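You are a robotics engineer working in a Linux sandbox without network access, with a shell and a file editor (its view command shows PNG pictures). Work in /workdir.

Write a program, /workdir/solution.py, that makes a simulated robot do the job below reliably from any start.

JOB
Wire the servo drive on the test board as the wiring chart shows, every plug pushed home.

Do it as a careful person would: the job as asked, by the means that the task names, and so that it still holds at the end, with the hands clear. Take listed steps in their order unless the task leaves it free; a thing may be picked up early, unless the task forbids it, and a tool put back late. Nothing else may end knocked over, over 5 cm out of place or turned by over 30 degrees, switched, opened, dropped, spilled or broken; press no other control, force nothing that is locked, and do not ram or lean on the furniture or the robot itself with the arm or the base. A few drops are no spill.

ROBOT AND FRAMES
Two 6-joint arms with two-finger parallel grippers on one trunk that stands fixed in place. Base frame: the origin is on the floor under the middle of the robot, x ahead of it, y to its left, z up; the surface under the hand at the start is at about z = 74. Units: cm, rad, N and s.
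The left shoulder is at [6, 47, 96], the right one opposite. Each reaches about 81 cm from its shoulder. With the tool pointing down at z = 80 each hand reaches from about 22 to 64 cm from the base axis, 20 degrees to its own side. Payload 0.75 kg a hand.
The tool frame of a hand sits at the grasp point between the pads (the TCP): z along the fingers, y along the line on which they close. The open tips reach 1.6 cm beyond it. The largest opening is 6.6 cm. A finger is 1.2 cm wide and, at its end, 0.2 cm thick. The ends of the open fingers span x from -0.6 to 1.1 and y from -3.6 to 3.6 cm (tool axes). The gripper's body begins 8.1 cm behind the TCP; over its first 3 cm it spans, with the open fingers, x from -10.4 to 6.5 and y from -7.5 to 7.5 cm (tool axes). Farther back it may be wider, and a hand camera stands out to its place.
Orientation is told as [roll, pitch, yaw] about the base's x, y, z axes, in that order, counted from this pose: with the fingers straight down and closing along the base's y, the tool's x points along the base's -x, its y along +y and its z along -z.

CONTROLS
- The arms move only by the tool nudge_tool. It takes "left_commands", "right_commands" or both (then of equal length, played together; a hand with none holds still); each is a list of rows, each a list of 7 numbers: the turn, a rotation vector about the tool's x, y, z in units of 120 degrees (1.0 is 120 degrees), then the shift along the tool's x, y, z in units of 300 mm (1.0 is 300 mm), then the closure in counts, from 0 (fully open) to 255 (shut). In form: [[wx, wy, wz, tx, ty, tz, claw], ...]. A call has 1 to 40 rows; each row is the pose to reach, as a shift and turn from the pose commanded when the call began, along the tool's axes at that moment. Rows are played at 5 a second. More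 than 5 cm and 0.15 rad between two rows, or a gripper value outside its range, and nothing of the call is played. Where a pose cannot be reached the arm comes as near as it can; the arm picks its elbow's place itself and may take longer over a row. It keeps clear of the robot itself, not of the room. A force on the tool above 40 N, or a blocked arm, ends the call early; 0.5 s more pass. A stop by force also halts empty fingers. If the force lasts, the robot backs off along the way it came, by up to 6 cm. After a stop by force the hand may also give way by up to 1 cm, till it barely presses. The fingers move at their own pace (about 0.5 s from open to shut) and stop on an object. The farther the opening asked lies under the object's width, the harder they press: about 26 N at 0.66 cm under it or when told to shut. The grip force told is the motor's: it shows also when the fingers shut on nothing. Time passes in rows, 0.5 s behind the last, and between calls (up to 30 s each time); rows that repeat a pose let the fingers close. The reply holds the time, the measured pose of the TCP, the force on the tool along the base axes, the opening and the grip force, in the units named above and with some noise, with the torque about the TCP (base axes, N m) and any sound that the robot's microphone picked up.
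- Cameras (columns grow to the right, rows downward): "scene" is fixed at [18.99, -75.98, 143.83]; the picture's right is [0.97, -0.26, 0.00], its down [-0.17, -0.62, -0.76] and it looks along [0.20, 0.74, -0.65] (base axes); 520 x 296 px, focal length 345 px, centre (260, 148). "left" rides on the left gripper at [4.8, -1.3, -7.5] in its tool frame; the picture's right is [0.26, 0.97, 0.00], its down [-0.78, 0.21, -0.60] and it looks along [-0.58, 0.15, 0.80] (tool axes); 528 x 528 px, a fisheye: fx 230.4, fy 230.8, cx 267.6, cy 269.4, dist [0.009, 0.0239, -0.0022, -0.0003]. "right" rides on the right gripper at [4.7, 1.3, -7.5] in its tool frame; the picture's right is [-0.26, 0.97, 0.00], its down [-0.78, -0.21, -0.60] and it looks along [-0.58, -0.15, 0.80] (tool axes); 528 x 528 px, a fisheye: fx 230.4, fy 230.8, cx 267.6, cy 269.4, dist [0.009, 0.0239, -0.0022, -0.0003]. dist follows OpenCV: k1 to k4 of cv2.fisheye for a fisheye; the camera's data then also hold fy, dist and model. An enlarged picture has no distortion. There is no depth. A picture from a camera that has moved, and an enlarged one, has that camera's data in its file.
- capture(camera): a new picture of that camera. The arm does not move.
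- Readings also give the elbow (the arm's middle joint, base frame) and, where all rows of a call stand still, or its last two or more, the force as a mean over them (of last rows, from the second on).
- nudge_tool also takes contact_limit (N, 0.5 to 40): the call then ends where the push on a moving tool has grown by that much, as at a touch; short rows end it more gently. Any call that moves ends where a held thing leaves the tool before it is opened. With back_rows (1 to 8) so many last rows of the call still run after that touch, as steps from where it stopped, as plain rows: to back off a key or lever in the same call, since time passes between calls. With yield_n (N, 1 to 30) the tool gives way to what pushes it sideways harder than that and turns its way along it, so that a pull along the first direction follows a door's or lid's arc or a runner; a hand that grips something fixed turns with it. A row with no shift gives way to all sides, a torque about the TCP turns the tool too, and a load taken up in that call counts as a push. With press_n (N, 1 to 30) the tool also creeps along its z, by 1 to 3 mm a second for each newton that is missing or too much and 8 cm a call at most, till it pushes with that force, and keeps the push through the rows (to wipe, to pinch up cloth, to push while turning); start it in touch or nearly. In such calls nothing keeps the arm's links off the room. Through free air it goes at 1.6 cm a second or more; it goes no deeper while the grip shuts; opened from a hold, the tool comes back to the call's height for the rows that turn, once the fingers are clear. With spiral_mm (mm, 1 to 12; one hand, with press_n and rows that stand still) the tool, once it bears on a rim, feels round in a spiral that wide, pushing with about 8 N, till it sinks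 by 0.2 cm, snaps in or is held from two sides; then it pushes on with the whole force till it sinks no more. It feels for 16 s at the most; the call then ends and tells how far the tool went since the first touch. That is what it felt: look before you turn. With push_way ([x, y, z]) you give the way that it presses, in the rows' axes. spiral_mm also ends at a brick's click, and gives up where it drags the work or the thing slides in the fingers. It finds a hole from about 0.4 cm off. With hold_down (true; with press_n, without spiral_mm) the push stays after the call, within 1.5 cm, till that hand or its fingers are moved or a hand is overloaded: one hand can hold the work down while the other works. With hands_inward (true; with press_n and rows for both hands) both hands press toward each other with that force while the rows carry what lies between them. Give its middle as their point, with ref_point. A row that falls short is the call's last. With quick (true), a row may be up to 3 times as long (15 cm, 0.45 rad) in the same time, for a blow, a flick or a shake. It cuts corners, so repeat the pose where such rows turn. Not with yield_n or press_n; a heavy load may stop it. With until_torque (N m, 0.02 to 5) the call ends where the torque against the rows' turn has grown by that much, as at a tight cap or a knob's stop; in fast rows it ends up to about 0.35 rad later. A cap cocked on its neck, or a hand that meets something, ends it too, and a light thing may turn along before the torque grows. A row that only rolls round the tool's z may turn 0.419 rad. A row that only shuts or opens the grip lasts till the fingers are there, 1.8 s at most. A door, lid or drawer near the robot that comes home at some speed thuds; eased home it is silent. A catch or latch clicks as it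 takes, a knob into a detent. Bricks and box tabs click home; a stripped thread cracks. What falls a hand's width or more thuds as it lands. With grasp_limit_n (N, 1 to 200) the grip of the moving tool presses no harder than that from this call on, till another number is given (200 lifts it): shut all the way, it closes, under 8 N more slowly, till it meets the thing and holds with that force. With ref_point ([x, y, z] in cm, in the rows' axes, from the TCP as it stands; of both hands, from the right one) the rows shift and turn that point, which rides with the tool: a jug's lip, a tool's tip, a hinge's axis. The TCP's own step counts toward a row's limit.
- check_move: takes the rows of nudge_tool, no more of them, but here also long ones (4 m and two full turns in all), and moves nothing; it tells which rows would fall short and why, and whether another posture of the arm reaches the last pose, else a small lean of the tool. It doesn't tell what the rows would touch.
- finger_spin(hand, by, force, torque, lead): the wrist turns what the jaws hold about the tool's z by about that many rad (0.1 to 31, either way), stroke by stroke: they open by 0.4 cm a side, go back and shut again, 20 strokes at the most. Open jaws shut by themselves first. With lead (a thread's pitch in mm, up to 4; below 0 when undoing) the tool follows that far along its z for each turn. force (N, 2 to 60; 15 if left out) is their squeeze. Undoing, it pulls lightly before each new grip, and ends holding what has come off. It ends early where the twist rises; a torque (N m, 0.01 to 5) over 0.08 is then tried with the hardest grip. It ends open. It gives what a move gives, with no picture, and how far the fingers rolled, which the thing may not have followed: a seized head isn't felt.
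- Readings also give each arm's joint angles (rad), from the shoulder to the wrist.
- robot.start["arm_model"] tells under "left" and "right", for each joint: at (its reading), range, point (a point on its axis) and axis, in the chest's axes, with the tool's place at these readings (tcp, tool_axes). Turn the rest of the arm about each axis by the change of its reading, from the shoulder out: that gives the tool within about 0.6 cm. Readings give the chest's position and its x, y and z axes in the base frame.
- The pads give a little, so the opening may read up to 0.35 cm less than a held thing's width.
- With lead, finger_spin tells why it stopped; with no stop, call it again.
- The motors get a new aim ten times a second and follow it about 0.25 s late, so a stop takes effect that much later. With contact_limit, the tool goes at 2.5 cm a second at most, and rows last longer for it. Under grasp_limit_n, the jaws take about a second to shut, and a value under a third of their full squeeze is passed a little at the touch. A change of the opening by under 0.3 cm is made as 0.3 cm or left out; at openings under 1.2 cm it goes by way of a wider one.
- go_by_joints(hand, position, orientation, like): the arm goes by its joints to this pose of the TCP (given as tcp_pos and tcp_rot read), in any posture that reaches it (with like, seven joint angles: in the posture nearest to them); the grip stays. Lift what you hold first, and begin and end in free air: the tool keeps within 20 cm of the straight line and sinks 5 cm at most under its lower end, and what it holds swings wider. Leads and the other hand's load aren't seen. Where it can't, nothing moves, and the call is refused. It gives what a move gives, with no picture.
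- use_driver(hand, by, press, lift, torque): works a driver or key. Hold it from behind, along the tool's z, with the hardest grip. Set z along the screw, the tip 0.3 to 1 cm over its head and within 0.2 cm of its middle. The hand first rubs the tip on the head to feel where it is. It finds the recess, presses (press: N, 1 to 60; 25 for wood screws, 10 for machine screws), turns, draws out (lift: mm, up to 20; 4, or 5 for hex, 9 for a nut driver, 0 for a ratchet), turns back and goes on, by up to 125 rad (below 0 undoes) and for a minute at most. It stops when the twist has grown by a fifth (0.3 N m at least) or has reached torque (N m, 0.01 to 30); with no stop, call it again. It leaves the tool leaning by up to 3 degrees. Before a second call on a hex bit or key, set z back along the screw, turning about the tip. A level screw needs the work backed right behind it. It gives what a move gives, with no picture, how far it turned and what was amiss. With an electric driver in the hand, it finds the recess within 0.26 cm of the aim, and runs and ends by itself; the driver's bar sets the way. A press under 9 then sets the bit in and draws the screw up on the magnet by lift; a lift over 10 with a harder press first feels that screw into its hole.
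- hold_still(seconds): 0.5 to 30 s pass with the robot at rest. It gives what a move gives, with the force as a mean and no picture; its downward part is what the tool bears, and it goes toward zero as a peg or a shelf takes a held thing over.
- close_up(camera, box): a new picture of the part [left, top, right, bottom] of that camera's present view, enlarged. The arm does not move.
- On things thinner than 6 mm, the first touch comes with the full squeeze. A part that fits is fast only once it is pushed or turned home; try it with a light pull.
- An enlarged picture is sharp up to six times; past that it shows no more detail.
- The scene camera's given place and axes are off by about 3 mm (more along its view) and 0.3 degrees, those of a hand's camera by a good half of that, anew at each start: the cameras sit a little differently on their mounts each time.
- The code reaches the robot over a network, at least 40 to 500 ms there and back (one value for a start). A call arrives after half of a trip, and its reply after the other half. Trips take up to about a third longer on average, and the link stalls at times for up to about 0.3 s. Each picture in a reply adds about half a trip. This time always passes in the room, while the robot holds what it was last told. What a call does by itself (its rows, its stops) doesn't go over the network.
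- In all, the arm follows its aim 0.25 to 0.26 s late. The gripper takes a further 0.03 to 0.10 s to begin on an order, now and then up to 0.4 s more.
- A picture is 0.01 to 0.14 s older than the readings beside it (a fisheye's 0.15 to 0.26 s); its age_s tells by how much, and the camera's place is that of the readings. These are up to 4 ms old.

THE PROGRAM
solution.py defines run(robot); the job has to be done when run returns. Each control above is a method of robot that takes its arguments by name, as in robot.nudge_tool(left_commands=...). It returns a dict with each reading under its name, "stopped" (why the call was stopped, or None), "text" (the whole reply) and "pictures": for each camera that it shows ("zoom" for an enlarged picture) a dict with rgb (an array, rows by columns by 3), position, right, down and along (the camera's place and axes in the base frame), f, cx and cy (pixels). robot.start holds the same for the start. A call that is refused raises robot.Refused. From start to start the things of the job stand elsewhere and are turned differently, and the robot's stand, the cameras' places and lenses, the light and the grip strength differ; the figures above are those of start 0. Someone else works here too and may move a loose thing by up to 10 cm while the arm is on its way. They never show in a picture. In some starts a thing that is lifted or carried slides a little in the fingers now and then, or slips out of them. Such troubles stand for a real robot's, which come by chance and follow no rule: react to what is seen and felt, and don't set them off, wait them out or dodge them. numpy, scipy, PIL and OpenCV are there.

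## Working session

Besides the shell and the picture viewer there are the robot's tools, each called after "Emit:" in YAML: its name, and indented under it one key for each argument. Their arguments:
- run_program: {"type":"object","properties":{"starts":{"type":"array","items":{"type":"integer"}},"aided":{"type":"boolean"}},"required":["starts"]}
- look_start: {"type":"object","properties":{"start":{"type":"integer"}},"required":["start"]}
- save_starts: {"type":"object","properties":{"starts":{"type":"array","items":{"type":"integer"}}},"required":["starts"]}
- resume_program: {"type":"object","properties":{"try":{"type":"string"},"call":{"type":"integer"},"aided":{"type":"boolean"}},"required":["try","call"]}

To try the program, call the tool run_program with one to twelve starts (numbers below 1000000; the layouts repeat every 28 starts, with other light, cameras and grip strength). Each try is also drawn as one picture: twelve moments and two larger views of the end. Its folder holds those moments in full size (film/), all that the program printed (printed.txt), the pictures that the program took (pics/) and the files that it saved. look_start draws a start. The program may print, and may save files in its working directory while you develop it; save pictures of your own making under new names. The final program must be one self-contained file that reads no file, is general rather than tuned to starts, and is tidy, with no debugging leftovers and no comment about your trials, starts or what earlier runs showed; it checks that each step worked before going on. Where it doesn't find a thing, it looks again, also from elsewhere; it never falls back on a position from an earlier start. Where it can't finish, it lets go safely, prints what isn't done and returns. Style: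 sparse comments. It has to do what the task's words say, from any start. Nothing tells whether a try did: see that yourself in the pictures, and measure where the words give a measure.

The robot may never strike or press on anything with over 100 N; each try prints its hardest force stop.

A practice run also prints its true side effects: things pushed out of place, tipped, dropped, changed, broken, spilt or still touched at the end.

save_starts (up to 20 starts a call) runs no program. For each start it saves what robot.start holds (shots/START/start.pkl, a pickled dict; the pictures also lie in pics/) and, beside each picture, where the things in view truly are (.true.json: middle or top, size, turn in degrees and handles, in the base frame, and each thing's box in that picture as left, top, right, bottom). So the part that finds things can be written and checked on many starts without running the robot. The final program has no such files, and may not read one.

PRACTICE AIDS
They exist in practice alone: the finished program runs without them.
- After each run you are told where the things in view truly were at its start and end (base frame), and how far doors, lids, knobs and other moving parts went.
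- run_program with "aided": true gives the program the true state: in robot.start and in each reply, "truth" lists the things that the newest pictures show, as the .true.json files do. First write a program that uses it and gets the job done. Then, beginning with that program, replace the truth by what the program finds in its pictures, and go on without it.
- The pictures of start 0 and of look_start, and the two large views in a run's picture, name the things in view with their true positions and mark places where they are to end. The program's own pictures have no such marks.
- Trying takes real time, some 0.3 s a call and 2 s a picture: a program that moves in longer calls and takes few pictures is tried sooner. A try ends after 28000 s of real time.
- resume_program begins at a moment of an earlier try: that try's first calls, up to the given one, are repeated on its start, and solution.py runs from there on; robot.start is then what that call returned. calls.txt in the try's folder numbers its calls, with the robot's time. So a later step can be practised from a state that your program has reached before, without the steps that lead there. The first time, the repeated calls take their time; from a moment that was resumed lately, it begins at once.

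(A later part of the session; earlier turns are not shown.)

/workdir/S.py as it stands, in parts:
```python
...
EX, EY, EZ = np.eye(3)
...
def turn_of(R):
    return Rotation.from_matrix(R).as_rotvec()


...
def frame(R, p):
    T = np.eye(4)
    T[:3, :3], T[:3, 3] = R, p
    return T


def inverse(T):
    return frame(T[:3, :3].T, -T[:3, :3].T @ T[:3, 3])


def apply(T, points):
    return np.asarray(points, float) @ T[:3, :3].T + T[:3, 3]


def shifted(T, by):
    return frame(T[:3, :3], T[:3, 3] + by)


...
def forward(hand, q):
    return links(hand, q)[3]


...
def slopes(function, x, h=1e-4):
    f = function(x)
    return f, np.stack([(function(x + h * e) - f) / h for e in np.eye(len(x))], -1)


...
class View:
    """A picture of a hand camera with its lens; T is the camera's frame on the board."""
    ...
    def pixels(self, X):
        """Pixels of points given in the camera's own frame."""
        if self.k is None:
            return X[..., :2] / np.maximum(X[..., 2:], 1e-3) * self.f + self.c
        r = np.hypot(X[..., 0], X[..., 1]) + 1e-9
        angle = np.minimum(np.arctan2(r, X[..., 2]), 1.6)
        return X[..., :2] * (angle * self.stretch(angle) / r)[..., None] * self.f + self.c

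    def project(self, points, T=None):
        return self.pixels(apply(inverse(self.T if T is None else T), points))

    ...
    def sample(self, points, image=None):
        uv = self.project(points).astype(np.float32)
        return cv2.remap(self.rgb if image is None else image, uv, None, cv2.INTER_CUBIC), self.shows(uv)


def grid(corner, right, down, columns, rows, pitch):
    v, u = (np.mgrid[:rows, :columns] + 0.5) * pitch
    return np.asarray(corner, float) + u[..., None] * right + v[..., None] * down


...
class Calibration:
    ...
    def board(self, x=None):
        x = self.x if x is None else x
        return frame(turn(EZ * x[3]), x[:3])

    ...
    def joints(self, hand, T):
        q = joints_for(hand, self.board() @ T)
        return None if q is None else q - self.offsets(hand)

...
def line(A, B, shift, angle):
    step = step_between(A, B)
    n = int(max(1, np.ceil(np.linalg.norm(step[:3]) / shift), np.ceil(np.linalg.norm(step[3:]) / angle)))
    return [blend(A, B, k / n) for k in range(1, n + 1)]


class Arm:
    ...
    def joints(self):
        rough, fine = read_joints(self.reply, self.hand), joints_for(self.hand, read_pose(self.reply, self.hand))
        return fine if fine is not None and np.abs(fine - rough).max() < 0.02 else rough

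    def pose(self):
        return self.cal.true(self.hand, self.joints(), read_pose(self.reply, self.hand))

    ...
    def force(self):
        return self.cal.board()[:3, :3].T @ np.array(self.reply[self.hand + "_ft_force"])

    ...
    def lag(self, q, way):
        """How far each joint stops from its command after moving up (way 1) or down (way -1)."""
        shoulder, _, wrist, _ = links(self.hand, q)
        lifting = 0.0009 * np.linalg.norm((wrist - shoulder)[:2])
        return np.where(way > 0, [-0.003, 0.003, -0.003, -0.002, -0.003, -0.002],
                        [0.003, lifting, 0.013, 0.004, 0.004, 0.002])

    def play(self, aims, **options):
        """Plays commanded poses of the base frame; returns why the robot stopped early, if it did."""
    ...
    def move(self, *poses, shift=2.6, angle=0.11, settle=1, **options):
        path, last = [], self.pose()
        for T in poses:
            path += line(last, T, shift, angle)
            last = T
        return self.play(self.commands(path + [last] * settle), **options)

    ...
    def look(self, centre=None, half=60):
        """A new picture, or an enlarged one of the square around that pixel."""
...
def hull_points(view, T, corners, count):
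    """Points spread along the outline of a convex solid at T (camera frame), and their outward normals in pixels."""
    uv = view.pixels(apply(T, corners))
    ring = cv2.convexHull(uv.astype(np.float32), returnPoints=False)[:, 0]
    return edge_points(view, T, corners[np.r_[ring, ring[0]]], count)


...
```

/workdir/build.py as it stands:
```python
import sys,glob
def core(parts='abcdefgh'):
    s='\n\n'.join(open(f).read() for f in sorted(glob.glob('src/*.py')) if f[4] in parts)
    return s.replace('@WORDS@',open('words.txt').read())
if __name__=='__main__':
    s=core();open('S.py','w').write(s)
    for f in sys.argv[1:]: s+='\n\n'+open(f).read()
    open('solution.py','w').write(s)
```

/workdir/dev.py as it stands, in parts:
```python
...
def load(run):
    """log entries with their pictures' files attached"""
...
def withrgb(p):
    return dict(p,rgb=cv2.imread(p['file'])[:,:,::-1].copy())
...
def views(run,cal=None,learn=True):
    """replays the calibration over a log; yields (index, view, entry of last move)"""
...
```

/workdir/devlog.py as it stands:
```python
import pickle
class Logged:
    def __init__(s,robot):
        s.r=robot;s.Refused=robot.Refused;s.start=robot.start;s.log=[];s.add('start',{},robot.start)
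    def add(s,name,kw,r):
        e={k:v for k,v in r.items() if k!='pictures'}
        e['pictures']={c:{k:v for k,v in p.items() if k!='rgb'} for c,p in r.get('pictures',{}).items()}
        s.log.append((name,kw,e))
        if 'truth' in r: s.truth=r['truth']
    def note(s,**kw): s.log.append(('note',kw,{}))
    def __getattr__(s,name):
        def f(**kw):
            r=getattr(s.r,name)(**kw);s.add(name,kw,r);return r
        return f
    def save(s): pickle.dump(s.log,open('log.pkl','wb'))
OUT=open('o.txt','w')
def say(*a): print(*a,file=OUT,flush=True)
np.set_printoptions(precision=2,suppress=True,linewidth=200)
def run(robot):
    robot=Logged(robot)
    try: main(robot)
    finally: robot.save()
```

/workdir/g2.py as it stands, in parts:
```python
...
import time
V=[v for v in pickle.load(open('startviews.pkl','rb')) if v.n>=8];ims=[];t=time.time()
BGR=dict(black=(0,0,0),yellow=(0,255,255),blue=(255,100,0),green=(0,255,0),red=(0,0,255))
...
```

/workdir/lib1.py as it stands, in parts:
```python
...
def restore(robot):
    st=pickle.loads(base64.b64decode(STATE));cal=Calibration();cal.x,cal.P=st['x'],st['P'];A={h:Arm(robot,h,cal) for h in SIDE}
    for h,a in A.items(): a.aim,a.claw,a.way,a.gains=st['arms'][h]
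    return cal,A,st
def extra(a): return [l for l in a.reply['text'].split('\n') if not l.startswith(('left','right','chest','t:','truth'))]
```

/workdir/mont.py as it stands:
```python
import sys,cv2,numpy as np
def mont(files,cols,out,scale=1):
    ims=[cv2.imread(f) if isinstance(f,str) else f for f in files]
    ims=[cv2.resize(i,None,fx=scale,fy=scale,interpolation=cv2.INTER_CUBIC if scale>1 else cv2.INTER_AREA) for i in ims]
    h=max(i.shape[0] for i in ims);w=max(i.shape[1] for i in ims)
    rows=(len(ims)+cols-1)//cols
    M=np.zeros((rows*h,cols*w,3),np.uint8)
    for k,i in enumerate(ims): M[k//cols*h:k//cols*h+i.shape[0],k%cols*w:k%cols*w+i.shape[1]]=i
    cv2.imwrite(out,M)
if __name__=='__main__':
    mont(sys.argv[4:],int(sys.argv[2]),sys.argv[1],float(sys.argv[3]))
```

Emit:
resume_program:
  try: "runs/012_start0"
  call: 49
  aided: true

```text
start 0: the program ran to its end; ended at 113 s after 19 calls; force stops 2, the hardest at 40 N; side effects: none; picture: runs/013_start0/film.png
truly, at the start (base frame, cm): black lead middle [46.7, -7.6, 74.3]; black plug middle [45.5, 11.6, 74.7], turned 3.0 degrees; black plug middle [47.8, -26.9, 74.7], turned -177.0 degrees; yellow lead middle [39.9, -17.6, 74.3]; yellow plug middle [39.5, 1.7, 74.7], turned 1.0 degrees; yellow plug middle [40.0, -36.9, 74.7], turned -179.0 degrees; blue lead middle [35.7, -4.4, 74.4]; blue plug middle [35.0, 14.7, 74.8], turned 7.0 degrees; blue plug middle [31.0, -22.8, 74.8], turned 156.0 degrees; green lead middle [33.9, -15.6, 74.4]; green plug middle [35.5, 3.9, 74.8], turned -5.0 degrees; green plug middle [32.0, -35.1, 74.8], turned 175.0 degrees; red lead middle [30.6, 0.2, 74.3]; red plug middle [32.4, 26.3, 74.8], turned -4.0 degrees; red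 plug middle [28.5, -25.9, 74.8], turned 177.0 degrees; wiring chart middle [75.0, -1.7, 87.3], turned -89.0 degrees
truly, at the end (base frame, cm): black lead middle [42.0, 6.4, 75.9]; black plug middle [50.4, 19.4, 78.1], turned -88.0 degrees; black plug middle [45.0, -11.7, 74.7], turned -160.0 degrees; yellow lead middle [39.9, -17.6, 74.3]; yellow plug middle [39.5, 1.7, 74.7], turned 1.0 degrees; yellow plug middle [40.0, -36.9, 74.7], turned -179.0 degrees; blue lead middle [35.7, -4.4, 74.4]; blue plug middle [35.0, 14.7, 74.8], turned 7.0 degrees; blue plug middle [31.0, -22.8, 74.8], turned 156.0 degrees; green lead middle [33.9, -15.6, 74.4]; green plug middle [35.5, 3.9, 74.8], turned -5.0 degrees; green plug middle [32.0, -35.1, 74.8], turned 175.0 degrees; red lead middle [30.6, 0.2, 74.3]; red plug middle [32.4, 26.3, 74.8], turned -4.0 degrees; red plug middle [28.5, -25.9, 74.8], turned 177.0 degrees; wiring chart middle [75.0, -1.7, 87.3], turned -89.0 degrees
```

```bash
cd /workdir && R=$(ls -d runs/* | tail -1); echo $R; cat $R/o.txt | cut -c1-420
```

```text
runs/013_start0
in [0.23 0.05 0.03] [0.   0.   0.01] [-12.3    7.12   2.6 ] None [] 92.3
10 [ 0.62 -0.01 -0.  ] [0.01 0.02 0.01] [-22.16  10.98   7.2 ] None [] 94.6
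in hand [-0.    0.01 -0.06 -0.01 -0.01 -0.  ] 0.46 z 4.1806507899049175 axis [ 1.    0.01 -0.01] 2.09
15 [ 0.82 -0.05 -0.39] [0.01 0.03 0.01] [-28.7   14.09   7.7 ] None [] 97.4
in hand [-0.22  0.04  0.23  0.01  0.07  0.01] 0.53 z 4.129885830414654 axis [ 1.    0.02 -0.1 ] 2.09
20 [ 0.86 -0.04 -0.49] [0.01 0.04 0.01] [-33.11  14.33  10.4 ] None [] 100.2
in hand [-0.25  0.03  0.2  -0.    0.08  0.01] 0.46 z 4.021962837940634 axis [ 0.99  0.02 -0.12] 2.09
25 [ 0.86 -0.   -0.54] [0.02 0.05 0.01] [ 5.75 -3.42  5.5 ] stopped in row 2 (left hand): the force on the tool passed its limit at 40 N (the readings are from after the stop); the commanded pose is now the measured one ['stops so far: 1, the hardest at 40 N', 'stopped in row 2 (left hand): the force on the tool passed its limit at 40 N (the readings are from after the stop); the commanded pose is now the measured on
in hand [-0.24  0.04  0.24 -0.    0.08  0.01] 0.44 z 4.024758331238436 axis [ 0.99  0.01 -0.12] 2.09
30 [ 0.95  0.03 -0.69] [0.03 0.08 0.01] [ 7.37 -4.7   5.9 ] stopped in row 4 (left hand): the force on the tool passed its limit at 40 N (the readings are from after the stop); the commanded pose is now the measured one ['stops so far: 2, the hardest at 40 N', 'stopped in row 4 (left hand): the force on the tool passed its limit at 40 N (the readings are from after the stop); the commanded pose is now the measured on
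in hand [-0.13  0.03  0.4  -0.01  0.19  0.  ] 0.6 z 4.129981891233324 axis [ 0.96  0.02 -0.26] 2.13
hold [ 0.95  0.03 -0.69] [0.03 0.08 0.01] [ 7.19 -6.1   5.2 ] None ['stops so far: 2, the hardest at 40 N'] 105.4
hold [ 0.95  0.03 -0.69] [0.03 0.08 0.02] [ 7.87 -4.89  4.5 ] None ['stops so far: 2, the hardest at 40 N'] 106.6
open [ 0.95  0.03 -0.69] [0.03 0.08 0.02] [ 3.93 -2.34  0.8 ] None ['stops so far: 2, the hardest at 40 N'] 108.8
up [-0.02 -0.13  8.47] [0.01 0.05 0.01] [-0.61  0.59 -6.1 ] None ['stops so far: 2, the hardest at 40 N'] 110.8
```

```bash
cd /workdir && cat >> dev.py <<'E'
def overlays(run,scale=0.6):
    """zooms followed by a note with P (camera frame) and col"""
    import S
    log=load(run);ims=[];p=None
    for n,kw,e in log:
        if n in('close_up','capture'): p=list(e['pictures'].values())[0]
        if n=='note' and 'P' in kw and 'col' in kw and p['file']:
            v=S.View(withrgb(p),'left',None);im=(255*(v.rgb[:,:,::-1]/255.)**0.7).astype(np.uint8).copy()
            for C,c in ((S.BODIES,(255,0,255)),(S.TIPS,(0,0,255))):
                for u in v.pixels(S.apply(kw['P'],S.hull_points(v,kw['P'],C[kw['col']],50)[0])): cv2.circle(im,tuple(int(round(a)) for a in u),1+(n!='capture' and v.k is None),c,-1)
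            cv2.putText(im,p['file'].split('/')[-1][:4]+' '+str(kw.get('txt','')),(5,25),0,0.8,(0,255,255),2)
            ims.append(cv2.resize(im,None,fx=scale,fy=scale,interpolation=cv2.INTER_AREA))
    return ims
E
python3 - <<'E'
from dev import *
ims=overlays('runs/013_start0',0.75);f=sorted(glob.glob('runs/013_start0/pics/*zoom.png'))[-1]
ims.append(cv2.resize(cv2.imread(f),None,fx=.75,fy=.75));mont(ims,3,'v/a.png')
print(cv2.imread('runs/013_start0/film.png').shape)
E
ls runs/013_start0/film
```

```text
(1000, 1280, 3)
00_0s.png
01_13s.png
02_20s.png
03_33s.png
04_45s.png
05_50s.png
06_66s.png
07_71s.png
08_84s.png
09_97s.png
10_104s.png
11_113s.png
```

View /workdir/v/a.png

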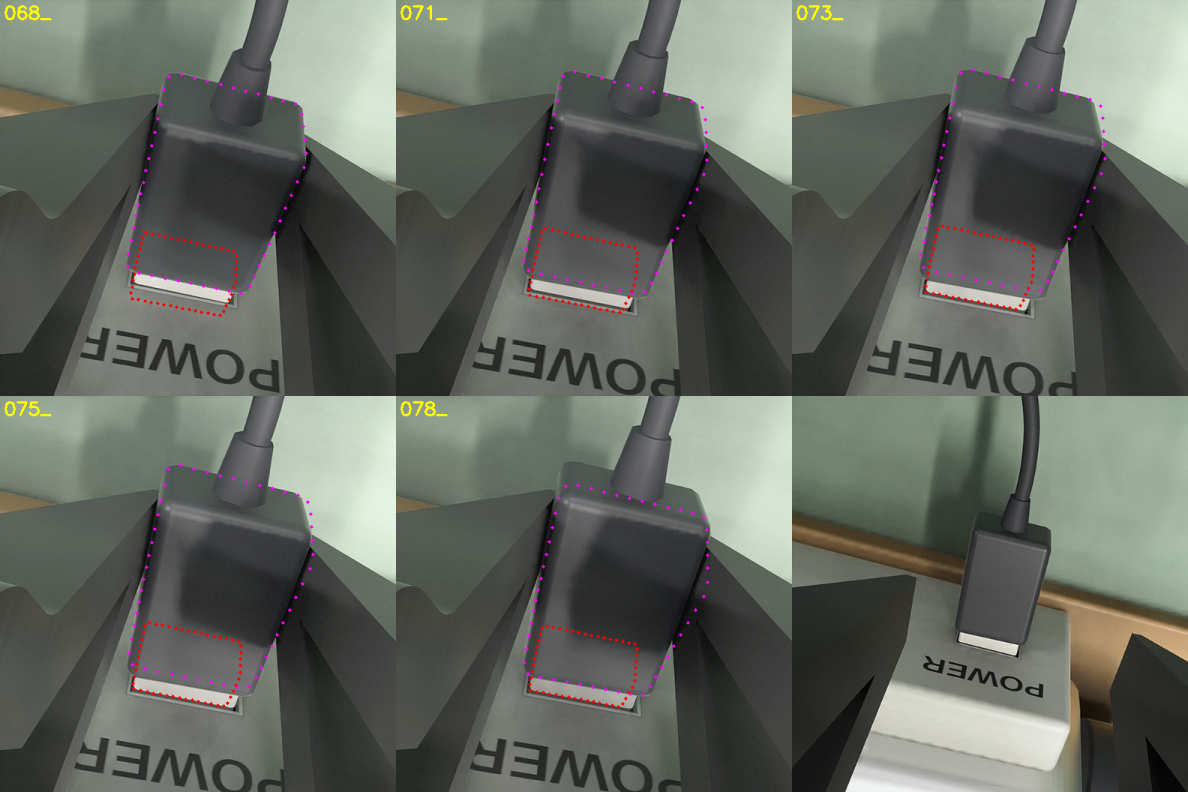

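View /workdir/runs/013_start0/film.png

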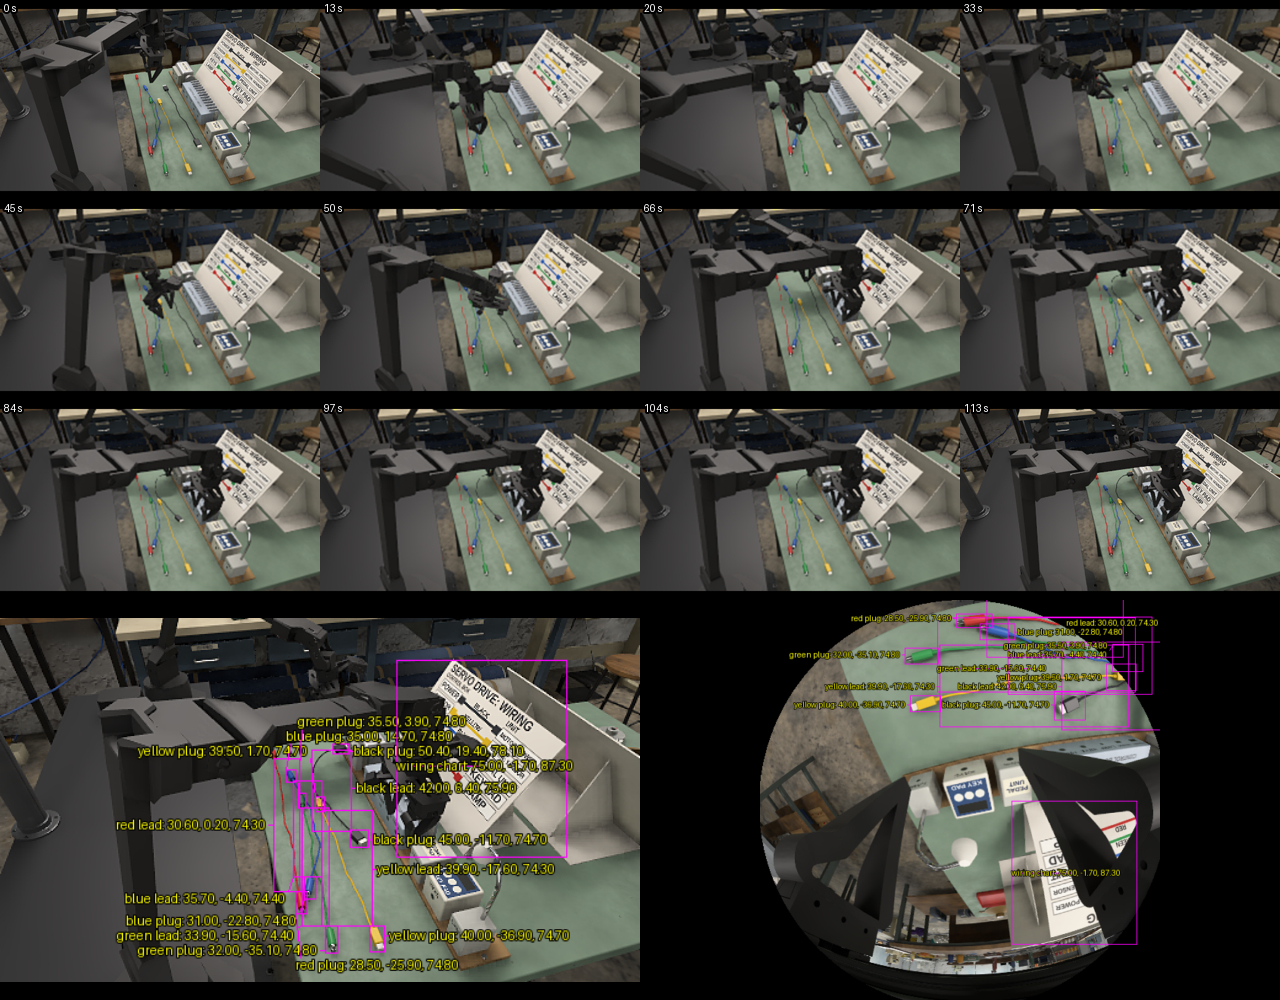

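```bash
cd /workdir && cat >> lib1.py <<'E'
K=np.array([100,250,270,100,230,16.])
def loaded(a,T,point,F):
    q=a.cal.joints(a.hand,T);p=apply(inverse(T),point);Fb=a.cal.board()[:3,:3]@F
    _,J=slopes(lambda q:apply(forward(a.hand,q),p)/100,q)
    return forward(a.hand,q-a.lag(q,a.way)+J.T@Fb/K)
E
cat > exp.py <<'E'
def main(robot):
    cal,A,st=restore(robot);a=A['left'];col='black';Y=25.87;held=st['held'];off=st['off'];a.look()
    def at(X,dy=0,dz=0): return frame(np.eye(3),[X-2.6,Y+dy,dz])@inverse(held)
    def tip(): return apply(a.pose()@held,[2.6,0,0])-[0,Y,0]
    def tell(w): say(w,tip(),turn_of((a.pose()@held)[:3,:3]),a.force(),a.reply['stopped'] and 'STOP',[e for e in extra(a) if 'stop' not in e])
    def tr():
        r=robot.capture(camera='left');say([(t['centre'],t['yaw'],t['tilt'],t['foot_top_z']) for t in r['truth'] if t['name']=='black plug'][0])
    a.move(shifted(at(0.2),off),shift=0.3);tell('in');dz=0
    for F in (2,4,6,8,10,12,14,16,18,20,22,24,26,28,30):
        st=a.play([loaded(a,shifted(at(max(0.3,tip()[0]),0,dz),off),np.array([0,Y,0]),F*EX)]*2);tell(F);dz-=0.7*tip()[2]
        if F in(10,20): tr()
        if st or np.linalg.norm(a.force())>37: break
    tr();a.look(np.array([265,240]),68);X0=tip()[0]
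    a.play([loaded(a,shifted(at(X0),off),np.array([0,Y,0]),0*EX)]*2);tell('relax')
    for X in np.arange(X0-0.3,-2.2,-0.2):
        a.move(at(X));tell(round(X,2))
    tr()
    a.move(shifted(at(-3),[0,-5,1]),settle=2);v=a.look();a.look(v.project([0,20.87,0]),44)
E
python3 build.py devlog.py lib1.py state.py exp.py
```

```text
(no output)
```

Emit:
resume_program:
  try: "runs/012_start0"
  call: 49
  aided: true

```text
start 0: the program ran to its end; ended at 132 s after 38 calls; force stops 11, the hardest at 40 N; side effects: sd power lead a is still touched; sd power lead a does not stay where it was left; picture: runs/014_start0/film.png
truly, at the start (base frame, cm): black lead middle [46.7, -7.6, 74.3]; black plug middle [45.5, 11.6, 74.7], turned 3.0 degrees; black plug middle [47.8, -26.9, 74.7], turned -177.0 degrees; yellow lead middle [39.9, -17.6, 74.3]; yellow plug middle [39.5, 1.7, 74.7], turned 1.0 degrees; yellow plug middle [40.0, -36.9, 74.7], turned -179.0 degrees; blue lead middle [35.7, -4.4, 74.4]; blue plug middle [35.0, 14.7, 74.8], turned 7.0 degrees; blue plug middle [31.0, -22.8, 74.8], turned 156.0 degrees; green lead middle [33.9, -15.6, 74.4]; green plug middle [35.5, 3.9, 74.8], turned -5.0 degrees; green plug middle [32.0, -35.1, 74.8], turned 175.0 degrees; red lead middle [30.6, 0.2, 74.3]; red plug middle [32.4, 26.3, 74.8], turned -4.0 degrees; red plug middle [28.5, -25.9, 74.8], turned 177.0 degrees; wiring chart middle [75.0, -1.7, 87.3], turned -89.0 degrees
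truly, at the end (base frame, cm): black lead middle [42.2, 6.6, 75.5]; black plug middle [50.5, 19.2, 78.4], turned -83.0 degrees; black plug middle [44.9, -11.5, 74.7], turned -162.0 degrees; yellow lead middle [39.9, -17.6, 74.3]; yellow plug middle [39.5, 1.7, 74.7], turned 1.0 degrees; yellow plug middle [40.0, -36.9, 74.7], turned -179.0 degrees; blue lead middle [35.7, -4.4, 74.4]; blue plug middle [35.0, 14.7, 74.8], turned 7.0 degrees; blue plug middle [31.0, -22.8, 74.8], turned 156.0 degrees; green lead middle [33.9, -15.6, 74.4]; green plug middle [35.5, 3.9, 74.8], turned -5.0 degrees; green plug middle [32.0, -35.1, 74.8], turned 175.0 degrees; red lead middle [30.6, 0.2, 74.3]; red plug middle [28.5, -25.9, 74.8], turned 177.0 degrees; wiring chart middle [75.0, -1.7, 87.3], turned -89.0 degrees
```

```bash
cd /workdir && R=$(ls -d runs/* | tail -1); echo $R; cat $R/o.txt | cut -c1-220
```

```text
runs/014_start0
in [0.18 0.09 0.04] [0.   0.   0.01] [-11.6    6.73   2.2 ] None []
2 [0.35 0.02 0.04] [0.   0.01 0.  ] [-10.16   4.26   3.2 ] None []
4 [ 0.4  -0.02  0.03] [-0.    0.01  0.  ] [-16.6    6.76   1.9 ] None []
6 [ 0.42 -0.01  0.02] [-0.    0.01  0.  ] [-16.07   4.77   3.  ] None []
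8 [0.55 0.03 0.02] [-0.    0.01  0.  ] [-19.98   5.11   1.3 ] None []
10 [0.62 0.02 0.05] [-0.    0.01  0.  ] [-22.47   4.88   2.4 ] None []
([50.3, 19.5, 78.3], -89.0, 88, [77.4, 79.1])
12 [0.69 0.02 0.02] [-0.    0.01  0.  ] [-21.63   2.09   3.7 ] None []
14 [0.71 0.01 0.02] [-0.    0.01  0.01] [-27.07   4.91   3.3 ] None []
16 [0.75 0.   0.03] [-0.    0.01  0.  ] [-23.91   0.86   2.5 ] None []
18 [1.02 0.01 0.02] [-0.01  0.    0.  ] [-24.02   1.06   1.1 ] None ['heard: snap']
20 [ 1.16  0.05 -0.01] [-0.01  0.01  0.  ] [-35.67   4.79   2.2 ] None []
([50.8, 19.5, 78.3], -90.0, 88, [77.4, 79.1])
22 [ 1.17  0.09 -0.07] [-0.    0.01  0.  ] [-0.61  0.79  3.7 ] STOP []
([50.8, 19.5, 78.2], -90.0, 89, [77.4, 79.0])
relax [ 1.16  0.07 -0.05] [0.   0.01 0.01] [-2.92  1.56 -2.7 ] None []
0.87 [ 1.13  0.08 -0.04] [ 0. -0.  0.] [ 18.33  -8.74 -13.1 ] None []
0.67 [1.11 0.07 0.01] [-0.   -0.01 -0.  ] [ 21.37 -11.9  -14.2 ] None []
0.47 [1.09 0.09 0.08] [-0.   -0.01 -0.  ] [ 24.07 -11.56 -15.1 ] None []
0.27 [1.05 0.1  0.15] [-0.01 -0.02 -0.  ] [ 26.48 -12.22 -16.5 ] None []
0.07 [1.04 0.09 0.26] [-0.01 -0.03 -0.  ] [ 4.54 -2.74 -5.1 ] STOP []
-0.13 [1.03 0.09 0.26] [-0.01 -0.03 -0.01] [ 5.54 -2.92 -5.1 ] STOP []
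-0.33 [1.   0.12 0.3 ] [-0.01 -0.03 -0.  ] [ 4.84 -2.83 -5.1 ] STOP []
-0.53 [0.96 0.12 0.28] [-0.01 -0.04 -0.  ] [ 4.75 -3.23 -5.  ] STOP []
-0.73 [0.86 0.12 0.39] [-0.01 -0.04 -0.01] [ 0.2  0.  -4. ] STOP []
-0.93 [0.73 0.14 0.47] [-0.01 -0.04 -0.  ] [ 0.21 -0.7  -4.4 ] STOP []
-1.13 [0.62 0.16 0.52] [-0.01 -0.04 -0.01] [ 1.52 -1.48 -4.5 ] STOP []
-1.33 [0.37 0.15 0.61] [-0.01 -0.04 -0.01] [-2.4  -0.23 -2.2 ] STOP []
-1.53 [0.32 0.18 0.65] [-0.01 -0.05 -0.01] [ 1.42 -1.28 -4.9 ] STOP []
-1.73 [-0.14  0.26  0.81] [-0.02 -0.04 -0.  ] [-7.56  3.79  0.  ] STOP []
-1.93 [-0.18  0.32  0.87] [-0.02 -0.04 -0.  ] [ 24.52  -8.05 -14.8 ] None []
-2.13 [-0.23  0.35  0.87] [-0.01 -0.04 -0.  ] [ 26.43  -8.82 -13.9 ] None []
([50.6, 19.6, 78.4], -94.0, 86, [77.4, 79.3])
```

```bash
cd /workdir && python3 - <<'E'
from dev import *
from S import *
cal,V=views('runs/012_start0')
V=[v for v in V if v.hand=='right'];print([(v.file[-13:-4],v.T[:3,3]) for v in V])
pickle.dump(V,open('r12.pkl','wb'))
st=pickle.load(open('shots/0/start.pkl','rb'));sv=View(st['pictures']['scene'],'left',None);sv.T=inverse(cal.board())@sv.read
cal9,V9=pickle.load(open('r9.pkl','rb'));print([(v.file[-13:-4],v.T[:3,3]) for v in V9 if v.hand=='right' and v.n>0])
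ims=[]
for v in [V[-1],V[0],V9[9]]:
  for X in (3,6):
    im,_=v.sample(grid([X,-15,20],-EY,-EZ,520,480,0.05));im=im[:,:,::-1].copy()
    for Y in range(-20,-41,-5): cv2.line(im,((-15-Y)*20,0),((-15-Y)*20,480),(0,255,255),1);cv2.putText(im,str(Y),((-15-Y)*20,12),0,0.45,(0,0,255))
    for Z in range(0,20,5): cv2.line(im,(0,(20-Z)*20),(520,(20-Z)*20),(0,255,255),1);cv2.putText(im,str(Z),(0,(20-Z)*20),0,0.45,(0,0,255))
    ims.append(im)
mont(ims[::2]+ims[1::2],3,'v/a.png',0.8)
SV=[v for v in pickle.load(open('startviews.pkl','rb')) if v.n>=8];print(np.array([[v.s,*v.B[:2,3]] for v in SV]).round(0).tolist())
E
```

```text
[('021_right', array([-29.45 ,  -4.073,  16.934])), ('024_right', array([-22.497,   2.957,  11.589])), ('026_right', array([-19.263,  -1.952,  11.13 ])), ('029_right', array([-19.179,  -5.261,  13.197])), ('032_right', array([-18.494, -16.045,  13.288])), ('034_right', array([-12.593, -24.093,  26.969]))]
[('018_right', array([-28.75 ,  -4.194,  16.843])), ('020_right', array([-20.457,  -2.467,  11.713])), ('023_right', array([-18.254, -16.972,  11.351])), ('025_right', array([-19.775, -17.845,  14.229])), ('028_right', array([-27.097, -24.723,  23.876])), ('030_right', array([-16.38 , -18.892,   4.814])), ('034_right', array([ -4.024, -11.564,   7.09 ])), ('037_right', array([-23.984, -28.792,   4.637])), ('045_right', array([-31.189, -15.246,   5.008])), ('053_right', array([-30.844, -25.405,   4.956])), ('061_right', array([-30.867, -15.585,   5.503]))]
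[[0.0, 52.0, -7.0], [0.0, 52.0, -5.0], [1.0, 52.0, 5.0], [2.0, 47.0, -2.0], [2.0, 47.0, -2.0], [3.0, 47.0, -1.0], [4.0, 52.0, 9.0], [4.0, 52.0, 10.0], [5.0, 53.0, 4.0], [6.0, 47.0, -7.0], [9.0, 47.0, -6.0], [10.0, 47.0, -2.0], [11.0, 51.0, 3.0], [12.0, 53.0, 7.0], [13.0, 47.0, -1.0], [14.0, 46.0, -1.0], [16.0, 47.0, -2.0], [17.0, 53.0, 14.0], [20.0, 47.0, -2.0], [21.0, 48.0, 4.0], [22.0, 57.0, -1.0], [22.0, 57.0, -1.0], [24.0, 47.0, -7.0], [25.0, 47.0, -3.0], [25.0, 46.0, -1.0], [26.0, 52.0, 3.0], [27.0, 46.0, -3.0], [27.0, 47.0, -1.0], [28.0, 52.0, -6.0], [29.0, 52.0, 5.0], [30.0, 47.0, -1.0], [31.0, 47.0, -2.0], [31.0, 47.0, -1.0]]
```

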